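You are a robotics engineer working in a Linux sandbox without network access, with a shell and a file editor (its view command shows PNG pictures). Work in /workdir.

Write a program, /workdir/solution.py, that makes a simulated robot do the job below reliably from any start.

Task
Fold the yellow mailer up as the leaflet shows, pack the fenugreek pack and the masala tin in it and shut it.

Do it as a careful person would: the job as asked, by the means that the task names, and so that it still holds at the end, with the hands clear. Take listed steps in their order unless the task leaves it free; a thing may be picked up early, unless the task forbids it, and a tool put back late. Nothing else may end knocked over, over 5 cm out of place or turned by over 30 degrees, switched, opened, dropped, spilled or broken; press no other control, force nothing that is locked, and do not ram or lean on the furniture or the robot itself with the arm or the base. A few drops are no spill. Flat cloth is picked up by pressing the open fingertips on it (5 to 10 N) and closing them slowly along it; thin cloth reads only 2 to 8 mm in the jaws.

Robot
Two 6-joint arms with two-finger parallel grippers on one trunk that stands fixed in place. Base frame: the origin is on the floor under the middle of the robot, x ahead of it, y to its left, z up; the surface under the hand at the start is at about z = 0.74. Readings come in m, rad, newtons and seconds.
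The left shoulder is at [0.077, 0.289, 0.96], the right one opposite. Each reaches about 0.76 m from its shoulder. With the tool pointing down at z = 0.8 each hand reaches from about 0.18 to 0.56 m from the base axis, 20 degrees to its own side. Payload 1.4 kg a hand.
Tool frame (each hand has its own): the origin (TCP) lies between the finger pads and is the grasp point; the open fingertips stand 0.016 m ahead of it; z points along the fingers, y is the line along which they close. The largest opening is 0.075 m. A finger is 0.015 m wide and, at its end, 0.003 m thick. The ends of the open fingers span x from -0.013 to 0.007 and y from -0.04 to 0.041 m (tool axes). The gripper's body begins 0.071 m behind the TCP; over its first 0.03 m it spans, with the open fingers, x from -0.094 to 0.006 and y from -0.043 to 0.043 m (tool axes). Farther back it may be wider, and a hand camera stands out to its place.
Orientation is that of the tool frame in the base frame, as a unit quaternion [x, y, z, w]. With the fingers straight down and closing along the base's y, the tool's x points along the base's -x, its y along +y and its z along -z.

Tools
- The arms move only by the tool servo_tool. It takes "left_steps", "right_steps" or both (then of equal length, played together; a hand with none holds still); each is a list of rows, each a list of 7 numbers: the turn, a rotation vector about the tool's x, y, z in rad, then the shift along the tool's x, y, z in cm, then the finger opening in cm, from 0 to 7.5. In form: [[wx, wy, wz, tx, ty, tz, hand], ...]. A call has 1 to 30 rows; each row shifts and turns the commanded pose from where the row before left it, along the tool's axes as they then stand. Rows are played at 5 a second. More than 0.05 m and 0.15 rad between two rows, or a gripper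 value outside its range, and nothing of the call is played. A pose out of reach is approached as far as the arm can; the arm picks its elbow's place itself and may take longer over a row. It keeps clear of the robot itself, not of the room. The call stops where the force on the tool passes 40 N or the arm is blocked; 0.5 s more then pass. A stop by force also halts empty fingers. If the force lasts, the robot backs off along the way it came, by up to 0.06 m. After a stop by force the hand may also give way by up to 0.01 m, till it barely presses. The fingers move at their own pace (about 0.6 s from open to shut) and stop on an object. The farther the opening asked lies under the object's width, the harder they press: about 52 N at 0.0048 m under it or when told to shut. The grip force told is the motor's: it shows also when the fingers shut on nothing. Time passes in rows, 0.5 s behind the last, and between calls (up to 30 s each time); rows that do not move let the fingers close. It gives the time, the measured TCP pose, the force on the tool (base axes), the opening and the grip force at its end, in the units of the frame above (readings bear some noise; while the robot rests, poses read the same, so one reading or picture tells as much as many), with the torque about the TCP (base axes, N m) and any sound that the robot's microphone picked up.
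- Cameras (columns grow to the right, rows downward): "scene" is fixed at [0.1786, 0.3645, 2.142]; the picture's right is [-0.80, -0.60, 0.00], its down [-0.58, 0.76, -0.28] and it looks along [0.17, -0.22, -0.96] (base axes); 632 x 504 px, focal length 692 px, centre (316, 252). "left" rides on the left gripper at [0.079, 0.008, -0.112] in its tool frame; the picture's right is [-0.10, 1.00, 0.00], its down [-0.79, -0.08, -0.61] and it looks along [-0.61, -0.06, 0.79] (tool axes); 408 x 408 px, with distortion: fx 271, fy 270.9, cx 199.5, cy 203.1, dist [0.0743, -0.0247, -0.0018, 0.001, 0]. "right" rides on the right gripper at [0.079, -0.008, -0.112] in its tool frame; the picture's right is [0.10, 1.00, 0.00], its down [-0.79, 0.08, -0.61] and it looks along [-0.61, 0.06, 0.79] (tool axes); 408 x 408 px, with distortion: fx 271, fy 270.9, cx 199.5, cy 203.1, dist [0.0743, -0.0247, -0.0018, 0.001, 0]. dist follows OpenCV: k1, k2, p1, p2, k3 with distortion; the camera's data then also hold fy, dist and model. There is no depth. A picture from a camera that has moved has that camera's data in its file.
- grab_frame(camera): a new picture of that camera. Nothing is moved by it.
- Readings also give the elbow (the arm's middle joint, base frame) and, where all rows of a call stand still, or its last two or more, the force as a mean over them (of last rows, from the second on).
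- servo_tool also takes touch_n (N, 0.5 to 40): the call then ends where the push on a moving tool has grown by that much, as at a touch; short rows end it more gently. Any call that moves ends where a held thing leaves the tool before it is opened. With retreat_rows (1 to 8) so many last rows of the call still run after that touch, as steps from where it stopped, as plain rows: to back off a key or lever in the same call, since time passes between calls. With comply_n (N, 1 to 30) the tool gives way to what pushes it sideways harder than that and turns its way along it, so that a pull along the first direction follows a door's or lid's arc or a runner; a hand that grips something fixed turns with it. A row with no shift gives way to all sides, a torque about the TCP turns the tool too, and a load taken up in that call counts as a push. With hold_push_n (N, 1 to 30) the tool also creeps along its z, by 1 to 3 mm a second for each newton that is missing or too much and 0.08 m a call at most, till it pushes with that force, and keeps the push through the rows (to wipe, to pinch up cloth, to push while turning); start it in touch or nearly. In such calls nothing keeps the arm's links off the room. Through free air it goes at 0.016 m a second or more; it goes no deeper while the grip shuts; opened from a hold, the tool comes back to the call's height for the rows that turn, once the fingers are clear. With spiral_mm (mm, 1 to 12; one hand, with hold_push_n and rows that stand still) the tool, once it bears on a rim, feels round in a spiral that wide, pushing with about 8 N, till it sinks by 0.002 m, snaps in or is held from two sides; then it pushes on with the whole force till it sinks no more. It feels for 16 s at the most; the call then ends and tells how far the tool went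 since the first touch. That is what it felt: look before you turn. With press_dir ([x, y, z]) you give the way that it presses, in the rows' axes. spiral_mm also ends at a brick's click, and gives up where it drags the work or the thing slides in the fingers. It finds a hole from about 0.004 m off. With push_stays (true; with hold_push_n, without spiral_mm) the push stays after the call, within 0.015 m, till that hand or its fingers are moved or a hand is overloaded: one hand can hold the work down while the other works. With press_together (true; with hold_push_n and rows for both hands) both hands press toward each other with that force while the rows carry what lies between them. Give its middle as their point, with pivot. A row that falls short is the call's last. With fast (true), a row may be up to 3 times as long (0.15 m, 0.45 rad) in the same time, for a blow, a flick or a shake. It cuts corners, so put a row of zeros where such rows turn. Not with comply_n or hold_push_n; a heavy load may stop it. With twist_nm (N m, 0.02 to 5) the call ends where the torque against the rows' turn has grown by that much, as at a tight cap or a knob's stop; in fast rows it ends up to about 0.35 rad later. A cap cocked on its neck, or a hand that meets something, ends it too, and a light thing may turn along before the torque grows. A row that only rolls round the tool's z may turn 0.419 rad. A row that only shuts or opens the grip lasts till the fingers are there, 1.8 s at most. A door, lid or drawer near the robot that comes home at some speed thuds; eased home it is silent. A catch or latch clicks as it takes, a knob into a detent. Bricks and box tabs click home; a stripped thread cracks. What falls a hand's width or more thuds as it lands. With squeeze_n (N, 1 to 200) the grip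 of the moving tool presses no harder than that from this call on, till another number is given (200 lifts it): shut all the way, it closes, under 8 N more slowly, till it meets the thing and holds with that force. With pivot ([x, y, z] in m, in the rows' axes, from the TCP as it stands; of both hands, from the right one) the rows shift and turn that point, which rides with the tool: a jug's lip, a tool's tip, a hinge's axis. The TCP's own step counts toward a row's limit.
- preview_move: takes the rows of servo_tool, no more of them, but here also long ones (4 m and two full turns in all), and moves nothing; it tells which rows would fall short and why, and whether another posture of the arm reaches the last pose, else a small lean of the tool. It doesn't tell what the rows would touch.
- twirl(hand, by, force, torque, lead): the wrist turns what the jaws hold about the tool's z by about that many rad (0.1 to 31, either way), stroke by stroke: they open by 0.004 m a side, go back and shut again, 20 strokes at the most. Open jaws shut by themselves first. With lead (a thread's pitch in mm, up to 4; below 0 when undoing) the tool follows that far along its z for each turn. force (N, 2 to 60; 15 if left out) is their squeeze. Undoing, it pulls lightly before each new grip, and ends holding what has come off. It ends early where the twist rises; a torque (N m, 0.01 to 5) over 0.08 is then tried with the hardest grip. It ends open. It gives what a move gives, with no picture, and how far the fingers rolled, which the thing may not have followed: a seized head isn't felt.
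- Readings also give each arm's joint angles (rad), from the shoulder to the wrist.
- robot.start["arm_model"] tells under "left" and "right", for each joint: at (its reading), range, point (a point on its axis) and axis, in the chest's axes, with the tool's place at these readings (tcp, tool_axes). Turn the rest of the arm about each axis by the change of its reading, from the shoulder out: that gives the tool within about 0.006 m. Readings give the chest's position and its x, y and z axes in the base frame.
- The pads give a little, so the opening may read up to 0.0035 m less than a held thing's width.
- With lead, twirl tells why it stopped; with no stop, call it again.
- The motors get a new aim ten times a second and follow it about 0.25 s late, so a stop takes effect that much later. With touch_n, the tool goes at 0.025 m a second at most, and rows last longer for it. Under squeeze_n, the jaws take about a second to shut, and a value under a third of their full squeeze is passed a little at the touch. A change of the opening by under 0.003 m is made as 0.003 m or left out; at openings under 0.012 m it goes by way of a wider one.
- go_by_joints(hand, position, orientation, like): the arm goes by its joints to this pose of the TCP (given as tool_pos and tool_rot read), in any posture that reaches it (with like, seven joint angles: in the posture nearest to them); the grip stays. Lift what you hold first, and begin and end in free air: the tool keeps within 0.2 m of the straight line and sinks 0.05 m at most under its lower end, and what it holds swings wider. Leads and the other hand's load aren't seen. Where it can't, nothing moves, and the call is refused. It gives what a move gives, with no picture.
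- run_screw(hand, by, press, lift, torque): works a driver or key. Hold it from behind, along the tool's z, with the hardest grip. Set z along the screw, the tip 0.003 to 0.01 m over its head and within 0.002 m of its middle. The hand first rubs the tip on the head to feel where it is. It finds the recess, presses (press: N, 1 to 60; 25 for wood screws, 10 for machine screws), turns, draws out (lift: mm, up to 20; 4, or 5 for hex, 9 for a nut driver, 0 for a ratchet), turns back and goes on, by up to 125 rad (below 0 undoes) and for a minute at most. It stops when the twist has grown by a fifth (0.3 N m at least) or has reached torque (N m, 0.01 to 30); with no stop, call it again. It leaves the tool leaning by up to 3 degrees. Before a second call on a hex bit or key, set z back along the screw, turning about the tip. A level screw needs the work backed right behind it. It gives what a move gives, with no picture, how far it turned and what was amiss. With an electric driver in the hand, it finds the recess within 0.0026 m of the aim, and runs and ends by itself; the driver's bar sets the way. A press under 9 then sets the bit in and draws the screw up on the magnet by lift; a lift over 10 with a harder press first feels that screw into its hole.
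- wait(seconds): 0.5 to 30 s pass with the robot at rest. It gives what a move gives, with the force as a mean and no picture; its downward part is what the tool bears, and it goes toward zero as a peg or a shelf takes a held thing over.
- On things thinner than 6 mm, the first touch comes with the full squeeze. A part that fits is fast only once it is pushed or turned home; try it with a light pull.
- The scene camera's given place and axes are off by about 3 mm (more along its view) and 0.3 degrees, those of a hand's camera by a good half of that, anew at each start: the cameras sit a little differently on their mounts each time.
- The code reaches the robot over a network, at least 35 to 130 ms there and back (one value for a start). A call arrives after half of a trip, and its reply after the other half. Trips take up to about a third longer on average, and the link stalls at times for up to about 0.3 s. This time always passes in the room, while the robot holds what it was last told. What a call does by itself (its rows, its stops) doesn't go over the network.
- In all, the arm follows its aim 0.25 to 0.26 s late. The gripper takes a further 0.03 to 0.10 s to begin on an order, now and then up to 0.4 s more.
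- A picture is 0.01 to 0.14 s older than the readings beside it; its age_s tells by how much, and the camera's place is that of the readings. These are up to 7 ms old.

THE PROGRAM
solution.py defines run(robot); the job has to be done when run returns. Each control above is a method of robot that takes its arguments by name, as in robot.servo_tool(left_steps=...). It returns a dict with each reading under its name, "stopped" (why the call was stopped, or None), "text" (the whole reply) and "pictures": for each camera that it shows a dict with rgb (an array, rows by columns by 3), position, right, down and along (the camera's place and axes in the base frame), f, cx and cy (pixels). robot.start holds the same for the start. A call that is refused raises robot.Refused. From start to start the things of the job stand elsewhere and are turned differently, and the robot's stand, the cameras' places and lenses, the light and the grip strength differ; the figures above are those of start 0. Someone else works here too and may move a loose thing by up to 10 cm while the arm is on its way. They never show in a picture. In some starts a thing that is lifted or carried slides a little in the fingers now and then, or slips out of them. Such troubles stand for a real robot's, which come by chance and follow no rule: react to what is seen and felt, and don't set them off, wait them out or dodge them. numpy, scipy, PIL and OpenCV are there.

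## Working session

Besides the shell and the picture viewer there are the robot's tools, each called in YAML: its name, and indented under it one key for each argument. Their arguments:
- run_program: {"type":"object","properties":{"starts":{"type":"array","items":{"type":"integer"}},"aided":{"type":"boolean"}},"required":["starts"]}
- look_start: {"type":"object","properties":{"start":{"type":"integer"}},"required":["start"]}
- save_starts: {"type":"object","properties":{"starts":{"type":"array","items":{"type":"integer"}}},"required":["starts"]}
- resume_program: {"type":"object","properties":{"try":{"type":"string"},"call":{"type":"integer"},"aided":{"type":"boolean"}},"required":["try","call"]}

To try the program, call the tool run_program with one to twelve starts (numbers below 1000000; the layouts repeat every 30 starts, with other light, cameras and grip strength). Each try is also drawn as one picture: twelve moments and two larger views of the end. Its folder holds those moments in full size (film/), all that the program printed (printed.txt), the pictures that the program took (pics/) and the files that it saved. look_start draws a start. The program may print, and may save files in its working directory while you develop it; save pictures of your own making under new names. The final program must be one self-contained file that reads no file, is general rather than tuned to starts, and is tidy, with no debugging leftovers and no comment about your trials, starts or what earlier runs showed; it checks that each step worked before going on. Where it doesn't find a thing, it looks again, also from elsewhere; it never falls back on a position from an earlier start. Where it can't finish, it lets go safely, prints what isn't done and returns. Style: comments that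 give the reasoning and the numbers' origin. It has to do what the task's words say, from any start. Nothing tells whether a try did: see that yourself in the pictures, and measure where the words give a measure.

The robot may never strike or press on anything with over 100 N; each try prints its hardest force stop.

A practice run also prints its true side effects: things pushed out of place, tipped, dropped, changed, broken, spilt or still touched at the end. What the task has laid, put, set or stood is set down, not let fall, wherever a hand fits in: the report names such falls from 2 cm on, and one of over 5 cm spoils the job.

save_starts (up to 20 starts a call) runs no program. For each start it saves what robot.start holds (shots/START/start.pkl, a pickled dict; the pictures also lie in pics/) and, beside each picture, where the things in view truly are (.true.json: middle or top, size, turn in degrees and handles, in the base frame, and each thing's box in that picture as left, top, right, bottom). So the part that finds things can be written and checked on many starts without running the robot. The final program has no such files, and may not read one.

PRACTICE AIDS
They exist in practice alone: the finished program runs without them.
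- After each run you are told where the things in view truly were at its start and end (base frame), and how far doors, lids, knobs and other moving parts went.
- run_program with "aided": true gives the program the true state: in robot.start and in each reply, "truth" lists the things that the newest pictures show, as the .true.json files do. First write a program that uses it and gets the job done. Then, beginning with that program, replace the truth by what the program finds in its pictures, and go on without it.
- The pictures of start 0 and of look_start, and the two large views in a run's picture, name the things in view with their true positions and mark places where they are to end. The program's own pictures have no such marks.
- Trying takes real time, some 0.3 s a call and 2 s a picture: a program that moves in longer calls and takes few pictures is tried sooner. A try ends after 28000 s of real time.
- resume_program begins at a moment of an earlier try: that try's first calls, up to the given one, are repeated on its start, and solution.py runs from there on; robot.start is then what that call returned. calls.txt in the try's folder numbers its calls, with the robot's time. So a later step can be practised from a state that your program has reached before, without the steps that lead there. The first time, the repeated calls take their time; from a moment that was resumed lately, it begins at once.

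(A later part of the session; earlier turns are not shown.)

```bash
cd /workdir; cat src/b_ways.py
```

```text
# ---------------------------------------------------------------- ways of using a hand on the box
class Trouble(Exception):
    """A step went wrong in a way that looking again and retrying may mend."""


class Slip(Trouble):
    """The robot has felt something leave the jaws."""


class Ways:
    """Alternatives for one hand.  Each is a few key poses in the floor's frame, one for each stage; a stage is
    (angles of the creases, jaw opening, panels that the fingers may touch)."""

    def __init__(self, options, stages, press=0):
        self.stages, self.press, self.barred = stages, press, None
        poses = np.array([o[0] for o in options]).reshape(max(len(options), 1), -1, 4, 4)
        room = np.min((poses[..., 2, :3] @ CORNERS.T).min(-1) + poses[..., 2, 3], axis=1, initial=99) - 6
        clouds = [cloud(stage[0]) for stage in stages]
        for i, (points, (_, opening, touching)) in enumerate(zip(clouds, stages) if options else ()):
            live = np.flatnonzero(room > 1)
            raised = points[:, 2] > 2
            free = ~np.isin(DOT_PANEL[raised], [INDEX[name] for name in touching])
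            for part in np.array_split(live, len(live) // 100 + 1):
                local = moved(inverse(poses[part, i % poses.shape[1]]), points[raised]).astype(np.float32)
                gap = np.minimum(body_gap(local).min(-1, initial=99) - 3,
                                 finger_gap(local[:, free], opening).min(-1, initial=99))
                room[part] = np.minimum(room[part], gap - HALF)
        keep = np.flatnonzero(room[:len(options)] > 1)
        if not len(keep):
            raise Trouble('the card leaves no room for the hand')
        self.poses, self.room = poses[keep], room[keep]
        self.merit = np.minimum(self.room, 12) / 12 - np.array([options[i][1] for i in keep])
        self.details = [options[i][2] for i in keep]
        self.trees = [cKDTree(points) for points in (clouds if poses.shape[1] > 1 else [np.vstack(clouds)])]

    def ranked(self, hand, box, ground, spare, most=100, some=slice(None)):
        """(score, index, joints) of the ways that this arm can follow with its links clear of the card, best first."""
        side, some = hand.side, np.arange(len(self.poses))[some]
        for key in (-1, 0):
            some = some[hand.roughly(box @ self.poses[some, key])[1] > spare]
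        some = some[trunk_gap(box @ self.poses[some, -1]) > 0]
        some = some[np.argsort(-self.merit[some])[:1500]]
        poses = box @ self.poses[some]
        q, margin = hand.roughly(poses)
        margin = np.minimum(margin, 0.08 + (trunk_gap(poses) - 5 - self.press * 0.7) / 120).min(-1)
        score = self.merit[some] + np.minimum(margin, 0.35) / 0.35
        good = (margin > spare) & (abs(np.diff(q, axis=1)).max((1, 2), initial=0) < 1.7)
        if self.barred and good.any():
            good &= ~self.barred(side, box)[some]
        if self.press:
            score -= np.maximum(softness(side, q[:, 0]) * 16 - 8, 0) / 10
            good &= moved(poses[:, 0], TIP + np.outer((-1, 1), Y) * self.stages[0][1] / 2)[..., 0].min(-1) > ground.edge + 12
        if not good.any():
            return []
        good = np.flatnonzero(good)[np.argsort(-score[good])[:most]]
        aimed = forward(side, q[good] - levers(side, q[good], TIP)[..., 2] * self.press / STIFFNESS)[0]
        good = good[(ground.above(moved(poses[good], HULL)).min((1, 2)) > 3) & (trunk_gap(aimed).min(-1) > 12)]
        links = moved(inverse(box), bones(forward(side, q[good])[1])[..., 8:, :])
        gap = np.min([tree.query(links[:, i], distance_upper_bound=LINK + 20)[0].min(-1)
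                      for i, tree in enumerate(self.trees)], 0) - LINK
        score[good] -= 0.9 * (np.maximum(20 - gap, 0) / 20) ** 2
        return [(score[i], some[i], q[i]) for i in sorted(good[gap > 0], key=lambda i: -score[i])]

    def hope(self, hand, box, ground, spare=0.13):
        """A quick guess at the best score, from a sample of the ways."""
        some = np.argsort(-self.merit)[::len(self.merit) // 100 + 1]
        return max((way[0] for way in self.ranked(hand, box, ground, spare, 25, some)), default=-9)


def pointing(along, across, tip):
    """Tool pose with the fingers along one direction, closing along another, the fingertip at a point."""
    return frame(np.array([np.cross(across, along), across, along]).T, tip) @ shift(-TIP)


def upright(heading, aside, ahead, tip=(0, 0, 0)):
    """Fingers down with the camera toward heading, then the wrist leaned toward +v (ahead) and +u (aside)."""
    lean = spin(Y, np.radians(aside)) @ spin(X, np.radians(-ahead))
    return pointing(lean @ -Z, lean @ (sin(heading), -cos(heading), 0), tip)


LEANS = [(a, b) for a in (-45, -30, -15, 0, 15, 30, 45) for b in (-40, -25, -10, 5, 20) if np.hypot(a, b) < 53]


def blend(a, b, part):
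    return {name: a.get(name, 0) * (1 - part) + b.get(name, 0) * part for name in {*a, *b}}


def between(path, part):
    """The creases' angles some part of the way along a list of states."""
    i = min(int(part * (len(path) - 1)), len(path) - 2)
    return blend(path[i], path[i + 1], part * (len(path) - 1) - i)


def keyed(keys, step):
    """The numbers of a table at one of its rows, or between two."""
    return [np.interp(step, range(len(keys)), column) for column in np.transpose(keys)]


class Bite:
    """Jaws from above across an ear of the back wall, to tilt it about the wall's crease.  The inner finger goes
    into the cut between ear and side wall."""
    MIDDLE, SPAN = 31.4, 55.8

    def __init__(self, along, camera, lean):
        self.along, self.camera, self.lean = along, X * camera, lean

    def pose(self, tilt, height=1):
        up, out = Z * cos(tilt) - Y * sin(tilt), Y * cos(tilt) + Z * sin(tilt)
        along = -up * cos(self.lean) - self.camera * sin(self.lean)
        across = np.cross(along, self.camera * cos(self.lean) - up * sin(self.lean))
        return pointing(along, across, (self.along, 61.5, height) + out * self.MIDDLE)


def bite_ways(angles, tilt):
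    touching = ('back wall', 'lid', 'left back ear', 'right back ear', 'left wing', 'right wing')
    bites = [Bite(along, camera, lean) for along in (-118, 118) for camera in (1, -1) for lean in (12, 18, 25, 33)]
    options = [([bite.pose(angle) for angle in (0, -9, tilt / 2, tilt)], abs(bite.lean - 16) / 80, bite) for bite in bites]
    return Ways(options, [(angles, 75, touching)] * 2 + [({**angles, 'floor': 0, 'back wall': angle}, Bite.SPAN, touching) for angle in (tilt / 2, tilt)], 20)


def grasps(name, depth):
    """Tool poses on the flat blank that pinch a panel about depth deep, across any stretch of its free edge."""
    for angle in range(0, 360, 15):
        along = np.array([cos(angle), sin(angle), 0])
        for point, normal in zip(*rim(OUTLINE[name], 16)):
            tip = point + along * depth
            before = point - np.outer((3, 12, 25), along)
            if normal @ along < -0.7 and outside(name, tip) < -12 and abs(tip[0]) < 68 and \
                    all((outside(other, before) > 1).all() for other in NAMES):
                for across in (Z, -Z):
                    yield pointing(along, across, tip), 0.5 * (1 + normal @ along)


def pinch_ways(name, path, entry=None, leave=3, depth=22):
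    """Pinch a panel and carry it through a list of states.  With entry, the open jaws come in as they would for that
    state, and shutting them bends the panel there from the first state."""
    i = INDEX[name]
    start = entry or path[0]
    parts = np.linspace(0, 1, 5)
    states = [between([start] + path[1:], part) for part in parts]
    frames = np.array([folded(state)[i] for state in states])
    first = folded(path[0])[i]
    options = []
    for grasp, cost in grasps(name, depth):
        near = frames[0] @ grasp
        near[:3, 3] += moved(first @ grasp, TIP - 10 * Z) - moved(near, TIP - 10 * Z)
        poses = [near @ shift(-(depth + 18) * Z), near, *(frames @ grasp)]
        options.append((poses, cost, grasp))
    return Ways(options, [(path[0], 44, ())] * 2 + [(state, 3, [name]) for state in states[:-1]] + [(states[-1], leave, [name])])


def pins(spots, opening=0):
    return lambda path: hold_ways(path, spots, opening)


def hold_ways(path, spots, opening=0):
    """One hand presses the blank on the table, at one of these (u, v, cost).  About one fingertip the blank can pivot;
    open jaws, which may lean only about the line of their tips, hold it twice as well."""
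    if opening:
        poses = [(upright(heading, 0, 0) @ turn(Y, lean, TIP), abs(lean) / 150) for heading in range(0, 360, 15) for lean in range(-48, 49, 8)]
    else:
        poses = [(upright(heading, *lean), np.hypot(*lean) / 150) for heading in range(0, 360, 30) for lean in LEANS]
    options = [([shift((u, v, HALF)) @ pose], cost + more, None) for u, v, cost in spots for pose, more in poses
               if abs(v) + abs(pose[1, 1]) * opening / 2 < 52 or not opening]
    touching = ['floor'] + [side + part for side in SIDES for part in WALL_PARTS] + ['back wall', 'lid'] * (spots[-1][1] > 62)
    return Ways(options, [(between(path, part), opening, touching) for part in np.linspace(1, 0, 11)], 16)


def grip_ways(path, upright_at=87):
    """One hand holds the box by its front wall, which it keeps upright."""
    first, *rest = [{**state, 'front wall': upright_at} for state in path]
    return pinch_ways('front wall', [path[0], *rest], first, leave=30)


FINGER_EDGES = np.array([(x, y, z) for z in np.arange(16, -40, -2.)
                         for x in (np.interp(z, FINGER[:, 0], FINGER[:, 1]), FINGER_BACK)
                         for y in (0, np.interp(z, FINGER[:, 0], FINGER[:, 2]))])
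SHUT_EDGES = np.vstack([FINGER_EDGES, FINGER_EDGES * (1, -1, 1)])


def behind(name, panel, spot, hand, edges=SHUT_EDGES, face=1):
    """The hand, turned as given, with its fingertip at a spot of a panel and then drawn back till it only just
    touches the panel's underside (face -1: its upper side)."""
    pose = shift(moved(panel, flat(spot))) @ hand
    local = moved(inverse(panel) @ pose, edges)
    depth = np.where(outside(name, local) < 0, face * local[..., 2], 0).max(-1) + HALF
    return shift(-face * depth[..., None] * panel[:3, 2]) @ pose


def moving(path):
    """The crease that a path turns the most."""
    return max(path[-1], key=lambda name: abs(path[-1][name] - path[0].get(name, 0)))


def facing(path):
    """1 where a path folds the card further, -1 where it opens it or tips it on its back."""
    name = moving(path)
    return -1 if name == 'floor' or path[-1][name] < path[0].get(name, 0) else 1


class Push:
    """Shut fingers push the card through a list of states, with a key for every 40 degrees.  spot: a panel and the
    (u, v) where they bear at first, and after each fourth of the way if they slide on.  The hand sways by (aside,
    ahead) degrees over the whole way."""

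    def __init__(self, path, spot, hand, sway):
        self.path, self.spot, self.hand, self.sway = path, spot, hand, sway
        self.keys = abs(path[-1][moving(path)] - path[0][moving(path)]) / 40

    def at(self, step):
        """Pose, opening, the panel's axes and state at a key, or between two."""
        part = min(step / self.keys, 1)
        (name, *spots), state = self.spot, between(self.path, part)
        hand, panel = turn(Y, self.sway[0] * part) @ turn(X, -self.sway[1] * part) @ self.hand, folded(state)[INDEX[name]]
        return behind(name, panel, keyed(spots, 4 * part), hand, face=facing(self.path)), 0, panel[:3, :3], state


def push_ways(path, spots, touching=(), sways=((0, 0),), leans=LEANS):
    states = [between(path, part) for part in np.linspace(0, 1, 7)]
    all_hands = np.array([upright(heading, *lean) for heading in range(0, 360, 30) for lean in leans])
    options, face, (hinge, out, _) = [], facing(path), crease(moving(path))
    for spot in spots:
        name, (root, outward, _) = spot[0], crease(spot[0])
        panels = np.array([folded(state)[INDEX[name]] for state in states])
        normals = face * panels[:, :3, 2]
        for sway, hands in product(sways, np.array_split(all_hands, 4)):
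            push = Push(path, spot, hands, sway)
            poses = np.stack([push.at(step)[0] for step in np.linspace(0, push.keys, 7)], 1)
            # Fingers that have to move along their own length towards the wrist would only slide off the edge.
            slip = -(poses[..., :3, 2] * normals).sum(-1).min(1)
            # Where the shaft bears on the panel's edge instead of the tip on its face, the push has other levers.
            aloof = -(face * moved(inverse(panels) @ poses, TIP)[:, :3, 2]).min(1)
            local = moved(inverse(panels) @ poses, SHUT_EDGES)
            bearing = (outside(name, local) < 0) & (face * local[..., 2] > -HALF - 2)
            # Close to the crease it would take more force than the soft arm gives; but a wing or flap that is only to
            # pass the push on to the lid stays straight that way.
            lever = np.where(bearing, abs((local - hinge) @ out), 999)[:, 3:].min((1, 2)) / abs((flat(spot[-1]) - hinge) @ out)
            bend = np.where(bearing, (local - root) @ outward, 0).max((1, 2)) + 2 * abs(path[0][name])
            bend *= PANELS[name][0] == 'lid' and name != moving(path)
            cost = (1 + poses[..., 2, 2].mean(1)) / 2 + np.maximum(slip - 0.3, 0) + np.maximum(aloof - 8, 0) / 12 \
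                + 2 * np.maximum(0.75 - lever, 0) + np.maximum(bend - 25, 0) / 40 + np.hypot(*sway) / 300 \
                + 0.35 * (name.endswith('wing') and name != moving(path))
            # The fingers come in along their length, so far behind the card.
            for gap, more in ((16, 0), (9, 0.3)):
                clear = shift(-gap * normals[0]) @ poses[:, :1]
                way = np.concatenate([clear @ shift(-45 * Z), clear, poses], 1)
                good = (slip < 0.9) & (moved(way, TIP)[..., 2].min(1) > 2)
                options += [(way[i], cost[i] + more, Push(path, spot, hands[i], sway)) for i in np.flatnonzero(good)]
    names = {spot[0] for spot in spots}
    return Ways(options, [(path[0], 0, ()), (path[0], 0, names)] + [(state, 0, (*names, *touching)) for state in states])


class Roll:
    """The inner fingertip takes a side wall from the table up, over the top and down inside the box.  Pushed at its
    far end, the card gives at one crease after the other, from the floor outward, each time where the lever is
    longest.  On the way the jaws open, so that the outer finger backs the wall, and at the end they squeeze it."""
    # Outer wall, wall top and inner wall (degrees); the fingertip's distance from the inner wall's crease; the hand's
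    # lean; the outer finger's distance from the upright wall; the shift toward the front that keeps the hand off the
    # lid's wing.
    RAISE = [(8, 0, 0, 52, 48, 0, 0), (35, 3, 3, 48, 48, 0, 0), (65, 3, 3, 47, 48, 0, 0), (92, 5, 5, 46, 42, 0, 0)]
    OVER = [(40, 0, 0, 36, 44, 0, 20), (65, 3, 3, 36, 44, 0, 20), (91, 6, 5, 35, 40, 10, 20), (91, 22, 12, 33, 36, 22, 20),
            (91, 55, 14, 27, 28, 20, 20), (90, 75, 15, 22, 21, 14, 20), (90, 90, 16, 19, 16, 9, 20),
            (90, 90, 40, 28, 2, 3, 14), (90, 90, 66, 44, -8, 0, 4), (90, 70, 110, 44, -4, 0, 0), (90, 90, 90, 44, -14, 0, 0)]
    # A wall that has been rolled and has sprung back is stood up by the outer finger before the inner one comes down on
    # it.  For the first seven keys: the outer fingertip's distance from the floor's crease, the lean and the opening.
    AGAIN = [(50, 46, 72), (50, 41, 67), (50, 32, 60), (52, 24, 46), (52, 16, 36), (48, 9, 33), (44, 2, 30)]

    def __init__(self, keys, side, angles, along, heading, ahead):
        self.side, self.angles, self.heading, self.ahead = side, angles, heading, ahead
        self.names = [side + part for part in WALL_PARTS]
        now = [angles.get(name, 0) for name in self.names]
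        self.flat, self.again = now[0] < 12, keys is self.OVER and now[1] + now[2] > 50
        self.keys = np.array(keys, float)
        self.keys[:, -1] = along - self.keys[:, -1]
        if self.flat:
            self.keys[0, -1] = -28
        else:
            # Creases that were bent before keep what they have, and the fingertip starts a little behind the card.
            self.keys[:, :3] = np.maximum(self.keys[:, :3], np.minimum(now, 90))
            self.keys[0, 0] = now[0] - (8 if self.again else 5)

    def at(self, step):
        """Pose, opening, the inner wall's axes and state at a key, or between two."""
        *angles, reach, lean, spare, along = keyed(self.keys, step)
        state, sign = {**self.angles, **dict(zip(self.names, angles))}, SIGN[self.side]
        panels = dict(zip(NAMES, folded(state)))
        if self.again and step < len(self.AGAIN):
            reach, lean, opening = keyed(self.AGAIN, step)
            name, spot, finger = self.names[0], (sign * (103.2 + reach), along), sign
        else:
            name, spot, finger = self.names[2], (sign * (173 + reach), along), -sign
            tip = moved(panels[name], (*spot, -HALF))
            across = 104.7 + spare - sign * tip[0]
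            opening = np.clip(across / cos(lean) if lean > 0 else across * cos(lean) - (64.6 - tip[2]) * sin(lean), 0, 72)
        hand = upright(self.heading, sign * lean, self.ahead)
        mirror = np.array([1, np.sign(hand[0, 1]) * finger, 1])
        gap = Y * mirror * opening / 2
        edges = FINGER_EDGES * mirror + gap if opening else SHUT_EDGES
        return behind(name, panels[name], spot, hand @ shift(-gap), edges), opening, panels[self.names[2]][:3, :3], state


def roll_ways(keys, side, angles):
    options, touching = [], [side + part for part in (*WALL_PARTS, ' front ear', ' back ear')]
    for along in (-24, -16, -8, 0, 12, 24):
        for heading in (-90,) if keys is Roll.OVER else range(0, 360, 30):
            for ahead in (-38, -31, -24, -15, -5, 5):
                roll = Roll(keys, side, angles, along, heading, ahead)
                stops = [roll.at(i) for i in range(len(keys))]
                outset = shift((22 * SIGN[side], 0, 0) * np.array(roll.flat)) @ stops[0][0] @ shift(-35 * Z)
                options.append(([outset] + [stop[0] for stop in stops], abs(along) / 80 + abs(ahead) / 150
                                + 0.5 * (keys is Roll.OVER and along < -8), roll))
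    return Ways(options, [(angles, stops[0][1], touching)] + [(state, opening, touching) for _, opening, _, state in stops])


class Astride:
    """Open jaws astride the ridge between lid and flap.  Keys: the angles of lid and flap; the rear fingertip's
    distance from the ridge and its gap to the lid; the same for the front fingertip and the flap."""

    def __init__(self, keys, angles, along, heading, aside):
        self.keys, self.angles, self.along, self.hand = np.array(keys, float), angles, along, upright(heading, aside, 0)

    def at(self, step):
        """Pose, opening, the flap's axes and state at a key, or between two."""
        lid, flap, back, off_lid, down, off_flap = keyed(self.keys, step)
        state = {**self.angles, 'lid': lid, 'flap': flap}
        panels = folded(state)[[INDEX['lid'], INDEX['flap']]]
        rear, front = carried(panels, [0, 1], np.array([(self.along, 243 - back, -HALF - off_lid), (self.along, 243 + down, -HALF - off_flap)]))
        across = rear - front
        pose = shift((rear + front) / 2) @ frame(spin(X, np.arctan2(across[2], across[1]))) @ self.hand
        return pose, np.linalg.norm(across), panels[1, :3, :3], state


def astride_ways(keys, angles):
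    options = []
    for along in (-30, 0, 30):
        for heading in (0, 180):
            for aside in (-30, -20, -10, 0, 10, 20, 30):
                way = Astride(keys, angles, along, heading, aside)
                stops = [way.at(i) for i in range(len(keys))]
                options.append(([stops[0][0] @ shift(-25 * Z)] + [stop[0] for stop in stops], abs(along) / 80 + abs(aside) / 50, way))
    return Ways(options, [(angles, stops[0][1], ())] + [(state, opening, ('lid', 'flap', 'front wall')) for _, opening, _, state in stops])


def side_grip(size, lean, roll, flip):
    """Tool pose in an item's frame, whose origin is the middle of its underside: jaws across its width, with the
    lower fingertip 3 mm above the underside."""
    return upright(180 * flip, lean, roll, (0, 0, 3 + abs(sin(roll)) * size[1] / 2))


GRIPS = [(lean, flip) for lean in (-36, -24, -12, 0, 12, 24, 36) for flip in (0, 1)]


def place_ways(angles, size, rest):
    """Lower an item into the box on to this height, its length along the box's.  Set down on its front edge first, it
    lets the wrist keep farther from the lid."""
    options = []
    for lean, flip in GRIPS:
        for v, tilt in ((-8, 0), (0, 0), (0, 6), (6, 6), (6, 12), (12, 12)):
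            for yaw in (-8, 0, 8, 172, 180, 188):
                pose = shift((0, v, rest + sin(tilt) * size[1] / 2)) @ turn(X, tilt) @ turn(Z, yaw) @ side_grip(size, lean, 0, flip)
                poses = [shift((82 - rest) * part * Z) @ pose for part in (1, 0.5, 0)]
                options.append((poses, abs(lean) / 90 + abs(sin(yaw)) + tilt / 40, GRIPS.index((lean, flip))))
    return Ways(options, [(angles, size[1] + 8, ())] * 3)


CORE = np.array([(-44, 0, -130), (-44, 0, -80), (-22, 0, -30), (0, 0, 0), (30, 0, -120), (85, 0, -120.)])
GIRTH = np.r_[[52] * 15, [41] * 3, 48, 57, 47, 22, 22, 22]
APART = GIRTH[:, None] + GIRTH
APART[-len(CORE):, -len(CORE):] = -99
SKIN = np.vstack([BULK, finger_points(0), finger_points(60)])


def arms_gap(side, q, other_q):
    """Room between two arms, for all their postures.  The girths include the margin that the robot keeps."""
    pose, points = forward(side, q)
    other_pose, other_points = forward(other(side), other_q)
    mine = np.concatenate([bones(points), moved(pose, CORE)], -2)
    links = np.linalg.norm(mine[..., None, :] - np.vstack([bones(other_points), moved(other_pose, CORE)]), axis=-1) - APART
    local = moved(inverse(pose), moved(other_pose, SKIN))
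    return np.minimum(links.min((-1, -2)), np.minimum(body_gap(local), finger_gap(local, 0)).min(-1) - 10)


def other(side):
    return LEFT if side == RIGHT else RIGHT


def choose(hands, box, ground, work, hold=None, spare=0.08):
    """Best (score, side, way of working, way of holding) with the box there, or None."""
    best = None
    for side in SIDES:
        workers = work.ranked(hands[side], box, ground, spare)
        holders = hold.ranked(hands[other(side)], box, ground, spare) if hold and workers else []
        for score, i, q in workers[:8]:
            j = None
            if hold:
                if not holders:
                    break
                held = np.array([h[2][-1] for h in holders[:100]])
                gaps = np.min([arms_gap(other(side), held, at) for at in q], 0)
                total = np.array([h[0] for h in holders[:100]]) + np.minimum(gaps, 40) / 40 - 99 * (gaps < 13)
                score, j = score + total.max() - 3, holders[total.argmax()][1]
            if score > -50 and (best is None or score > best[0]):
                best = (score, side, i, j)
    return best
```

```bash
cd /workdir; cat /tmp/w4.py; cat /tmp/base.py; cat /tmp/wg.py
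```

```text
exec(open('/tmp/base.py').read())
import re
class Stop(Exception): pass
def brace(g,hand,ways,i,press=None): pass
def shove(g,hand,work,i,*a): print('    ',hand.side,work.details[i].spot[1],work.details[i].sway,tell(work.poses[i,2]),tell(work.poses[i,-1])); raise Stop
def drag(g,goal,*a): print('     drag',place_of(g.box),goal); g.box=lying(*goal)
Job.brace=brace; Job.shove=shove; Job.drag=drag; Job.make_way=lambda *a:0
for s in map(int,sys.argv[1:]):
    t=open('/workdir/runs/109_start%d/out.txt'%s).read().split('-- back wall not up')[0]; c=int(re.findall(r'^(\d+) ==',t,re.M)[-1])
    g=job(109,s,c); g.used=[]; print(s,c,place_of(g.box),round(g.angle(BACK))); t=time.time()
    try: g.crease_back()
    except Stop: pass
    except Trouble as e: print(e)
    print('     %.0f s'%(time.time()-t))
exec(open('/workdir/dev/lab.py').read())
def note(*a): print(*a)
Sight=Watch
exec(open('/workdir/src/e_job.py').read())
def tell(P): z=-P[:3,2]; return '[%.0f %.0f %.0f h%.0f l%.0f,%.0f]'%(*moved(P,TIP),np.degrees(np.arctan2(P[1,0],P[0,0])),np.degrees(np.arcsin(z[0])),np.degrees(np.arcsin(z[1])))
def job(run,start,call):
    fs=sorted(int(os.path.basename(f)[:-4]) for f in glob.glob('/workdir/runs/%03d_start%d/st/[0-9]*.pkl'%(run,start))); call=max(c for c in fs if c<=call)
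    d,H,a,box,t=state(run,start,call)
    g=Job.__new__(Job); g.__dict__.update(d); g.hands=H; g.ground=Ground.__new__(Ground); g.ground.__dict__.update(pickle.load(open('/workdir/runs/%03d_start%d/st/ground.pkl'%(run,start),'rb'))); g.tell=tell; g.truth=t
    return g
import re,glob,sys
for d in sorted(glob.glob('/workdir/runs/109_start*')+glob.glob('/workdir/runs/113_start*')):
    L=0; w={'RLW':0,'LLW':0}; cur=None; o=[]
    for l in open(d+'/out.txt'):
        m=re.match(r'-- (\w+) wing not folded',l)
        if l.startswith('--') and cur: o.append('%s[%s %s L%d>%d w%d max%d rest%d]'%(cur['n'],cur['p'],cur['b'],cur['L'],L,cur['w'],cur['m'],w[cur['n']])); cur=None
        if m: n='RLW' if m[1]=='right' else 'LLW'; cur=dict(n=n,L=L,w=w[n],m=0,p='',b='')
        if cur and l.startswith('plan'): cur['p']=l.split()[1]+' '+re.findall(r'h-?\d+ l[-\d,]+',l)[-1]
        for k,v in re.findall(r' (L|RLW|LLW)=(-?\d+)',l):
            if k=='L': L=int(v)
            else:
                w[k]=int(v)
                if cur and k==cur['n']: cur['m']=max(cur['m'],int(v))
    print(d[-12:],*[x for x in o if 'max0' not in x][:5])
```

```bash
cd /workdir; G='^zzz' H=50 W=150 sh v.sh 113 122; grep -n "def bears" -A22 src/d_sight.py; grep -n "class Ground" -A45 src/d_sight.py | head -80
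```

```text
#### 122
8 == t=15 [ 307.   241.7 -115.3] q89  
-- back wall not lifted 0
 engaged -0.5 55.4
20 l -117 69 27 F 0 -4 17 w55 tilt1 LBE=-4 BW=63
 levered 62 55.4
22 l -117 74 33 F 2 -6 8 w60 tilt9 B=9 LBE=-1 BW=25
23 l -118 73 28 F 1 -3 6 w46 tilt11 B=11
24 l -120 91 6 F 1 -4 13 w46 tilt17 B=17 LOW=2 BW=17
25 l -115 83 25 F -1 4 -1 w75 B(0 5 -1) tilt17 BW=22
30 == t=61 [ 310.8  238.9 -116.1] q85 tilt17 
-- front wall not lifted 0
-- tip 0
37 l -65 -25 4 F 1 0 1 w0 B=0 LOW=1
46 == t=85 [ 310.6  239.7 -116.1] q71  
-- front wall not lifted 1
-- lift_lid 85
55 r 69 203 123 F -3 3 -2 w0 tilt1 BW=40 L=2
56 r 68 137 176 F -2 4 -1 w0 tilt2 BW=62 L=7
57 r 69 57 186 F -4 3 -2 w0 BW=86
58 r 70 50 186 F -5 2 -2 w0 BW=88
62 r 113 221 120 F -3 1 -2 w0 BW=44 L=1
69 == t=133 [ 310.6  240.  -116. ] q76  
-- front wall not lifted 2
-- tip 43
77 l 61 148 40 F 1 -3 0 w0 tilt17 B=17 BW=40
78 l 60 160 10 F 0 -4 1 w0 tilt17 BW=22 L=-1
79 l 61 161 3 F 1 -0 2 w0 tilt17 BW=18
83 l 62 155 49 F -0 1 -1 w0 tilt14 B=14 BW=24
87 == t=158 [ 310.8  238.9 -116. ] q74 tilt17 B=17 
-- front wall not lifted 3
-- tip 0
94 l -69 -27 5 F 1 1 2 w0 B=0
104 == t=178 [ 311.2  239.9 -116.1] q71  
-- front wall not lifted 4
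-- lift_lid 85
114 r 70 196 129 F -2 3 -2 w0 BW=43
115 r 68 131 176 F -3 3 -2 w0 tilt1 BW=66 L=4
116 r 67 52 187 F -2 3 -1 w0 BW=88 L=6
121 r 113 244 96 F -3 3 -2 w0 L=1
123 l -171 -17 83 F -0 1 -1 w63 BW=44
128 == t=229 [ 311.1  240.1 -116.1] q77  
-- front wall not lifted 5
-- tip 43
136 l 61 147 40 F 1 -3 2 w0 tilt17 B=17 BW=40
137 l 60 158 7 F -1 -3 2 w0 tilt17 BW=20 L=-1
138 l 59 163 4 F 1 -0 1 w0 tilt17 BW=18
142 l 58 157 46 F -1 0 -1 w0 tilt14 B=14 BW=24
146 == t=258 [ 312.1  238.4 -116. ] q73 tilt17 B=17 
-- front wall not lifted 6
-- tip 0
203:    def bears(self, box, angles):
204-        """Whether the box can lie there: its floor on the table and all of it clear of other things."""
205-        points = moved(box, cloud(angles)[::3])
206-        corners = moved(box, flat(OUTLINE['floor']))
207-        clear = (points[..., 2] - TABLE > self.roof[cell_of(points)]) & (points[..., 0] > 168)
208-        return (corners[..., 0].min(-1) > self.edge - 10) & clear.all(-1)
209-
210-
211-# ---------------------------------------------------------------- fitting the box to pictures
212-SLOTS = [anticlockwise([(s * 94, t * 18), (s * 100, t * 18), (s * 100, t * 45), (s * 94, t * 45)])[::-1]
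213-         for s in (1, -1) for t in (1, -1)]
214-
215-
216-def lineage(name):
217-    return [name] + lineage(PANELS[name][0]) if name else []
218-
219-
220-def edge_table():
221-    """Points on the panels' outlines, their outward normals, their panels and the panel joined there (-1: cut edge)."""
222-    rows = []
223-    for name, outline in [*OUTLINE.items(), *(('floor', slot) for slot in SLOTS)]:
224-        for point, normal in zip(*rim(outline, 5)):
225-            u, v = abs(point[0]), point[1]
171:class Ground:
172-    """Where the table ends in front, where it is free, and how high the things on it may stand."""
173-
174-    def __init__(self, view, box, items):
175-        blank = cv2.dilate(footprint(OUTLINE.values(), place_of(box)), disc(3))
176-        known = from_above(view, view.seen) > 0.99
177-        colour = cv2.GaussianBlur(np.log(from_above(view, view.colour) + 10), (0, 0), 1)
178-        tint = colour - np.median(colour[known & (cv2.dilate(blank, disc(6)) > blank)], axis=0)
179-        # The bare table changes only slowly in brightness, under soft shadows, and hardly at all in tint.
180-        busy = (np.hypot(*np.gradient(colour.mean(-1))) > 0.04) | (np.ptp(tint, axis=-1) > 0.25)
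181-        plain = cv2.morphologyEx((known & ~busy) | blank, cv2.MORPH_OPEN, disc(3))
182-        labels = cv2.connectedComponents(plain, connectivity=4)[1]
183-        free = labels == labels[cell_of(box[:3, 3])]
184-        bright = free & (tint.mean(-1) > -0.4)
185-        first = bright.argmax(0)
186-        columns = np.flatnonzero(bright.any(0) & known[np.maximum(first - 5, 0), range(len(first))])
187-        self.edge = min(np.percentile(np.r_[CELLS[first[columns], 0, 0], box[0, 3]], 30) - 8, box[0, 3] - 90)
188-        front = CELLS[..., 0] < self.edge + 25
189-        margin = cv2.distanceTransform((free | front).astype(np.uint8), cv2.DIST_L2, 3) * CELL
190-        things = cv2.morphologyEx((known & busy & ~free & ~front).astype(np.uint8), cv2.MORPH_CLOSE, disc(5))
191-        # The board with what lies on it stands 27 mm high, cloths and the leaflet's lower part up to 120 mm.
192-        far = np.min([np.linalg.norm(CELLS - place[:2], axis=-1) for place in items] + [np.full(free.shape, 999)], 0)
193-        labels = cv2.connectedComponents(cv2.dilate(things, disc(3)))[1]
194-        low = far < np.where(np.isin(labels, labels[far < 20]), 200, 135)
195-        self.roof = np.where(margin > 3, -99, np.where(low, 42, 999))
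196-        self.height = cv2.dilate(cv2.morphologyEx(things, cv2.MORPH_OPEN, disc(3)) * np.where(low, 28, 120).astype(np.uint8), disc(2))
197-
198-    def above(self, points):
199-        """How far points lie above the things on the table."""
200-        height = self.height[cell_of(points)]
201-        return np.where(height > 0, points[..., 2] - TABLE - height, 99)
202-
203-    def bears(self, box, angles):
204-        """Whether the box can lie there: its floor on the table and all of it clear of other things."""
205-        points = moved(box, cloud(angles)[::3])
206-        corners = moved(box, flat(OUTLINE['floor']))
207-        clear = (points[..., 2] - TABLE > self.roof[cell_of(points)]) & (points[..., 0] > 168)
208-        return (corners[..., 0].min(-1) > self.edge - 10) & clear.all(-1)
209-
210-
211-# ---------------------------------------------------------------- fitting the box to pictures
212-SLOTS = [anticlockwise([(s * 94, t * 18), (s * 100, t * 18), (s * 100, t * 45), (s * 94, t * 45)])[::-1]
213-         for s in (1, -1) for t in (1, -1)]
214-
215-
216-def lineage(name):
```

```bash
cd /workdir; cat src/a_geometry.py
```

```text
from contextlib import suppress
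from itertools import product

import cv2
import numpy as np
from scipy.linalg import block_diag
from scipy.optimize import least_squares
from scipy.spatial import cKDTree
from scipy.spatial.transform import Rotation

LEFT, RIGHT = 'left', 'right'
SIDES = (LEFT, RIGHT)
SIGN = {LEFT: -1, RIGHT: 1}
X, Y, Z = np.eye(3)
TABLE = 740.0
HALF = 1.5


# ---------------------------------------------------------------- frames
def unit(v):
    v = np.asarray(v, float)
    return v / np.maximum(np.linalg.norm(v, axis=-1, keepdims=True), 1e-12)


def cos(degrees):
    return np.cos(np.radians(degrees))


def sin(degrees):
    return np.sin(np.radians(degrees))


def frame(axes=np.eye(3), origin=(0, 0, 0)):
    axes, origin = np.asarray(axes, float), np.asarray(origin, float)
    pose = np.zeros(np.broadcast_shapes(axes.shape[:-2], origin.shape[:-1]) + (4, 4))
    pose[..., :3, :3], pose[..., :3, 3], pose[..., 3, 3] = axes, origin, 1
    return pose


def shift(by):
    return frame(origin=by)


def spin(axis, radians):
    """Rotation matrices about one unit axis."""
    k = np.cross(np.eye(3), axis)
    a = np.asarray(radians, float)[..., None, None]
    return np.eye(3) + np.sin(a) * k + (1 - np.cos(a)) * (k @ k)


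def turn(axis, degrees, about=(0, 0, 0)):
    return shift(about) @ frame(spin(axis, np.radians(degrees))) @ shift(-np.asarray(about, float))


def from_rotvec(v):
    return spin(unit(v), np.linalg.norm(v))


def to_rotvec(axes):
    return Rotation.from_matrix(axes).as_rotvec()


def moved(pose, points):
    points = np.asarray(points, float)
    if points.ndim == 1:
        return pose[..., :3, :3] @ points + pose[..., :3, 3]
    return points @ np.swapaxes(pose[..., :3, :3], -1, -2) + pose[..., None, :3, 3]


def inverse(pose):
    back = np.swapaxes(pose[..., :3, :3], -1, -2)
    return frame(back, -(back @ pose[..., :3, 3:])[..., 0])


def lying(x, y, yaw):
    """Frame of something that lies on the table, at the middle of the card's thickness."""
    x, y, yaw = np.broadcast_arrays(x, y, yaw)
    return frame(spin(Z, np.radians(yaw)), np.stack([x, y, np.full(x.shape, TABLE + HALF)], -1))


def place_of(pose):
    return np.array([pose[0, 3], pose[1, 3], np.degrees(np.arctan2(pose[1, 0], pose[0, 0]))])


# ---------------------------------------------------------------- the arms
ROOT = {LEFT: np.array([60., 300, 960]), RIGHT: np.array([60., -300, 960])}
LINKS = np.array([(20, 0, 0), (0, 0, 264), (-60, 0, 245), (0, 0, 74.)])
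WRIST = np.array([-44, 0, -166.3])
MOTOR = np.array([-66., 0, 0])
LOW = np.array([-2.58, -1.536, 0.35, -1.536, -1.536, -2.06])
HIGH = np.array([2.58, 2.06, 3.054, 1.536, 1.536, 2.06])
STIFFNESS = np.array([80, 80, 80, 10, 10, 10.])


def joints_of(side, reading):
    q, sign = reading[side + '_joint angles'], 1 if side == RIGHT else -1
    return np.array([sign * q[0], q[1], q[3], q[4], sign * (q[5] - np.pi / 2), sign * q[6]])


def forward(side, q):
    """Tool pose and the five points shoulder, elbow, forearm's end, wrist, wrist motor."""
    heading = spin(Z, q[..., 0])
    points = [ROOT[side] + heading @ LINKS[0]]
    for i in (1, 2, 3):
        axes = heading @ spin(Y, q[..., 1:i + 1].sum(-1))
        points.append(points[-1] + axes @ LINKS[i])
    points.append(points[-1] + axes @ MOTOR)
    axes = axes @ spin(X, q[..., 4]) @ spin(Z, q[..., 5])
    return frame(axes, points[3] - axes @ WRIST), np.stack(points, -2)


def backward(side, pose):
    """Joint angles for tool poses, and how far (rad) they stay inside the joints' ranges."""
    x, y, z = np.moveaxis(moved(pose, WRIST) - ROOT[side], -1, 0)
    heading = np.arctan2(y, x)
    m = spin(Z, -heading) @ pose[..., :3, :3]
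    dip = np.arctan2(m[..., 0, 2], m[..., 2, 2]) % (2 * np.pi)
    out, up = np.hypot(x, y) - LINKS[0, 0] - LINKS[3, 2] * np.sin(dip), z - LINKS[3, 2] * np.cos(dip)
    upper, fore = np.linalg.norm(LINKS[1:3], axis=1)
    bend = np.arccos(np.clip((out ** 2 + up ** 2 - upper ** 2 - fore ** 2) / (2 * upper * fore), -1, 1))
    shoulder = np.arctan2(out, up) - np.arctan2(fore * np.sin(bend), upper + fore * np.cos(bend))
    elbow = bend - np.arctan2(LINKS[2, 0], LINKS[2, 2])
    q = np.stack([heading, shoulder, elbow, dip - shoulder - elbow, -np.arcsin(np.clip(m[..., 1, 2], -1, 1)),
                  np.arctan2(m[..., 1, 0], m[..., 1, 1])], -1)
    return q, np.minimum(q - LOW, HIGH - q).min(-1)


def hinges(side, q):
    """The joints' axes and a point on each."""
    pose, at = forward(side, q)
    heading = spin(Z, q[..., 0])
    bend, swing = heading[..., 1], (heading @ spin(Y, q[..., 1:4].sum(-1)))[..., 0]
    return (np.stack([heading[..., 2], bend, bend, bend, swing, pose[..., :3, 2]], -2),
            np.concatenate([0 * at[..., :1, :] + ROOT[side], at[..., (0, 1, 2, 3, 3), :]], -2))


def levers(side, q, point):
    """Motion (m per rad) of a point of the tool for each joint."""
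    axes, anchors = hinges(side, q)
    return np.cross(axes, moved(forward(side, q)[0], point)[..., None, :] - anchors) / 1000


def softness(side, q):
    """How far (degrees per N) the hand tips over when its fingertips press down."""
    pose, at = forward(side, q)
    arms = (moved(pose, TIP)[..., None, :] - at) @ spin(Z, q[..., 0])
    ahead = (arms[..., :3, 0] / STIFFNESS[1:4]).sum(-1)
    aside = arms[..., 3, 1] * np.cos(q[..., 1:4].sum(-1)) / STIFFNESS[4]
    return np.degrees(np.hypot(ahead, aside) / 1000)


# ---------------------------------------------------------------- the hand's shape
TIP = np.array([2., 0, 16])
FINGER = np.array([(-60, -80, 24), (-43, -46, 17), (-19, -30, 7.5), (4, -13, 3.5), (16, -2, 3.)])
FINGER_BACK = 7.0
LINK = 42
BLOCKS = np.array([[(-94, -45, -101), (8, 45, -60)], [(68, -24, -136), (100, 24, -104)],
                   [(-14, -8, -130), (70, 8, -115)], [(-76, -32, -198), (-12, 32, -100)]], float)
BONES = np.array([np.interp(np.r_[0:1:6j, 1.2:2:6j, 2.33:4:6j], range(5), one) for one in np.eye(5)]).T


def lattice(low, high, step):
    axes = [np.linspace(a, b, int(np.ceil((b - a) / step)) + 1) for a, b in zip(low, high)]
    return np.stack(np.meshgrid(*axes), -1).reshape(-1, len(axes))


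CORNERS = np.vstack([lattice(a, b, 999) for a, b in BLOCKS])
BULK = np.vstack([lattice(a, b, 34) for a, b in BLOCKS])


def finger_points(opening):
    return np.array([(x, s * (opening / 2 + y), z) for s in (1, -1) for z, edge, thick in FINGER
                     for x in (edge, FINGER_BACK) for y in (0, thick)])


HULL = np.vstack([CORNERS, finger_points(50)[1::2]])


def finger_gap(points, opening):
    """Distance of points (tool axes) from the fingers, never overrated."""
    x, y, z = np.moveaxis(points, -1, 0)
    out = abs(y) - opening / 2
    edge, thick = np.interp(z, FINGER[:, 0], FINGER[:, 1]), np.interp(z, FINGER[:, 0], FINGER[:, 2])
    return np.maximum.reduce([z - FINGER[-1, 0], FINGER[0, 0] - z, x - FINGER_BACK, 0.75 * (edge - x),
                              -out, out - thick])


def body_gap(points):
    x, y, z = np.moveaxis(points, -1, 0)
    return np.minimum.reduce([np.maximum(np.maximum(abs(x - c[0]) - h[0], abs(y - c[1]) - h[1]), abs(z - c[2]) - h[2])
                              for c, h in zip(BLOCKS.mean(1), (BLOCKS[:, 1] - BLOCKS[:, 0]) / 2)])


def bones(points):
    """Points along upper arm (6), forearm (6), wrist (3) and wrist motor (3)."""
    return BONES @ points


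GUARDED = np.vstack([CORNERS, finger_points(75).reshape(2, len(FINGER), 4, 3)[:, (0, -1), 1::2].reshape(-1, 3)])


def trunk_gap(pose):
    """Room between the hand and where it may not go: the robot's stand and the arms' feet, which the robot refuses
    to come within 22 mm of, and the room's side walls."""
    x, y, z = np.moveaxis(moved(pose, GUARDED), -1, 0)
    stand = np.linalg.norm(np.maximum([x - 146, abs(y) - 426, z - 851], 0), axis=0)
    foot = np.linalg.norm([x - 60, abs(y) - 300, np.maximum(z - 980, 0)], axis=0) - 51
    return np.minimum.reduce([stand - 22, foot - 22, x - 40, y + 570, 720 - y]).min(-1)


# ---------------------------------------------------------------- the blank
def mirrored(half):
    return half + [(-u, v) for u, v in half[::-1]]


def blank():
    """name: (parent, point on the crease, direction away from the crease, outline)."""
    panels = {'floor': (None, (0, 61.5), (0, -1), mirrored([(103.2, -61.5), (103.2, 61.5)])),
              'front wall': ('floor', (0, -61.5), (0, -1), mirrored([(100, -61.5), (100, -124.5)])),
              'back wall': ('floor', (0, 61.5), (0, 1), mirrored([(100, 61.5), (100, 125)])),
              'lid': ('back wall', (0, 125), (0, 1), mirrored([(92, 125), (92, 243)])),
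              'flap': ('lid', (0, 243), (0, 1), mirrored([(87, 243), (87, 280), (81, 294), (67, 300)]))}
    ear = [(100, 66), (153, 66), (157, 70), (157, 106), (133, 119), (100, 122)]
    for side, s in ((LEFT, -1), (RIGHT, 1)):
        for name, parent, outline in (
                ('front ear', 'front wall', [(u, -v) for u, v in ear]),
                ('back ear', 'back wall', ear),
                ('outer wall', 'floor', [(103.2, -61.5), (166.3, -61.5), (166.3, 61.5), (103.2, 61.5)]),
                ('wall top', side + ' outer wall', [(166.3, -58.5), (173, -58.5), (173, 58.5), (166.3, 58.5)]),
                ('inner wall', side + ' wall top', [(173, -58.5), (235, -56), (235, 56), (173, 58.5)]),
                ('wing', 'lid', [(92, 125), (110, 135), (130, 156), (146, 180), (146, 217), (92, 236)])):
            panels[side + ' ' + name] = (parent, (s * outline[0][0], 0), (s, 0), [(s * u, v) for u, v in outline])
    return panels


def anticlockwise(outline):
    p = np.array(outline, float)
    q = np.roll(p, -1, 0)
    return p if (p[:, 0] * q[:, 1] - p[:, 1] * q[:, 0]).sum() > 0 else p[::-1]


WALL_PARTS = (' outer wall', ' wall top', ' inner wall')
PANELS = blank()
NAMES = list(PANELS)
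INDEX = {name: i for i, name in enumerate(NAMES)}
OUTLINE = {name: anticlockwise(panel[3]) for name, panel in PANELS.items()}
OUTWARD = {name: unit(np.roll(p, -1, 0) - p)[:, ::-1] * (1, -1) for name, p in OUTLINE.items()}


def flat(p):
    p = np.asarray(p, float)
    return np.concatenate([p, np.zeros(p.shape[:-1] + (1,))], -1)


def crease(name):
    """A point on a panel's crease, the direction away from it and the axis it folds up about."""
    point, out = flat(PANELS[name][1]), flat(PANELS[name][2])
    return point, out, np.cross(out, Z)


def outside(name, p):
    """How far points of the flat blank lie outside a panel (below 0: inside)."""
    return (p[..., :2] @ OUTWARD[name].T - (OUTWARD[name] * OUTLINE[name]).sum(1)).max(-1)


def folded(angles):
    """Every panel's frame in the box's."""
    poses = []
    for name in NAMES:
        point, _, axis = crease(name)
        poses.append((poses[INDEX[PANELS[name][0]]] if poses else np.eye(4)) @ turn(axis, angles.get(name, 0), point))
    return np.array(poses)


def rim(outline, step):
    """Points along an outline and its outward normals there."""
    points, normals = [], []
    for a, b in zip(outline, np.roll(outline, -1, 0)):
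        count = int(np.ceil(np.linalg.norm(b - a) / step))
        points += [a + (b - a) * (i + 0.5) / count for i in range(count)]
        normals += [unit(b - a)[::-1] * (1, -1)] * count
    return flat(points), flat(normals)


def dots(name):
    inner = lattice(OUTLINE[name].min(0), OUTLINE[name].max(0), 15)
    return np.vstack([flat(OUTLINE[name]), rim(OUTLINE[name], 8)[0], flat(inner[outside(name, inner) < -5])])


DOTS = np.vstack([dots(name) for name in NAMES])
DOT_PANEL = np.concatenate([np.full(len(dots(name)), i) for i, name in enumerate(NAMES)])


def carried(poses, panels, points):
    return (poses[panels, :3, :3] @ points[..., None])[..., 0] + poses[panels, :3, 3]


def cloud(angles):
    return carried(folded(angles), DOT_PANEL, DOTS)
```

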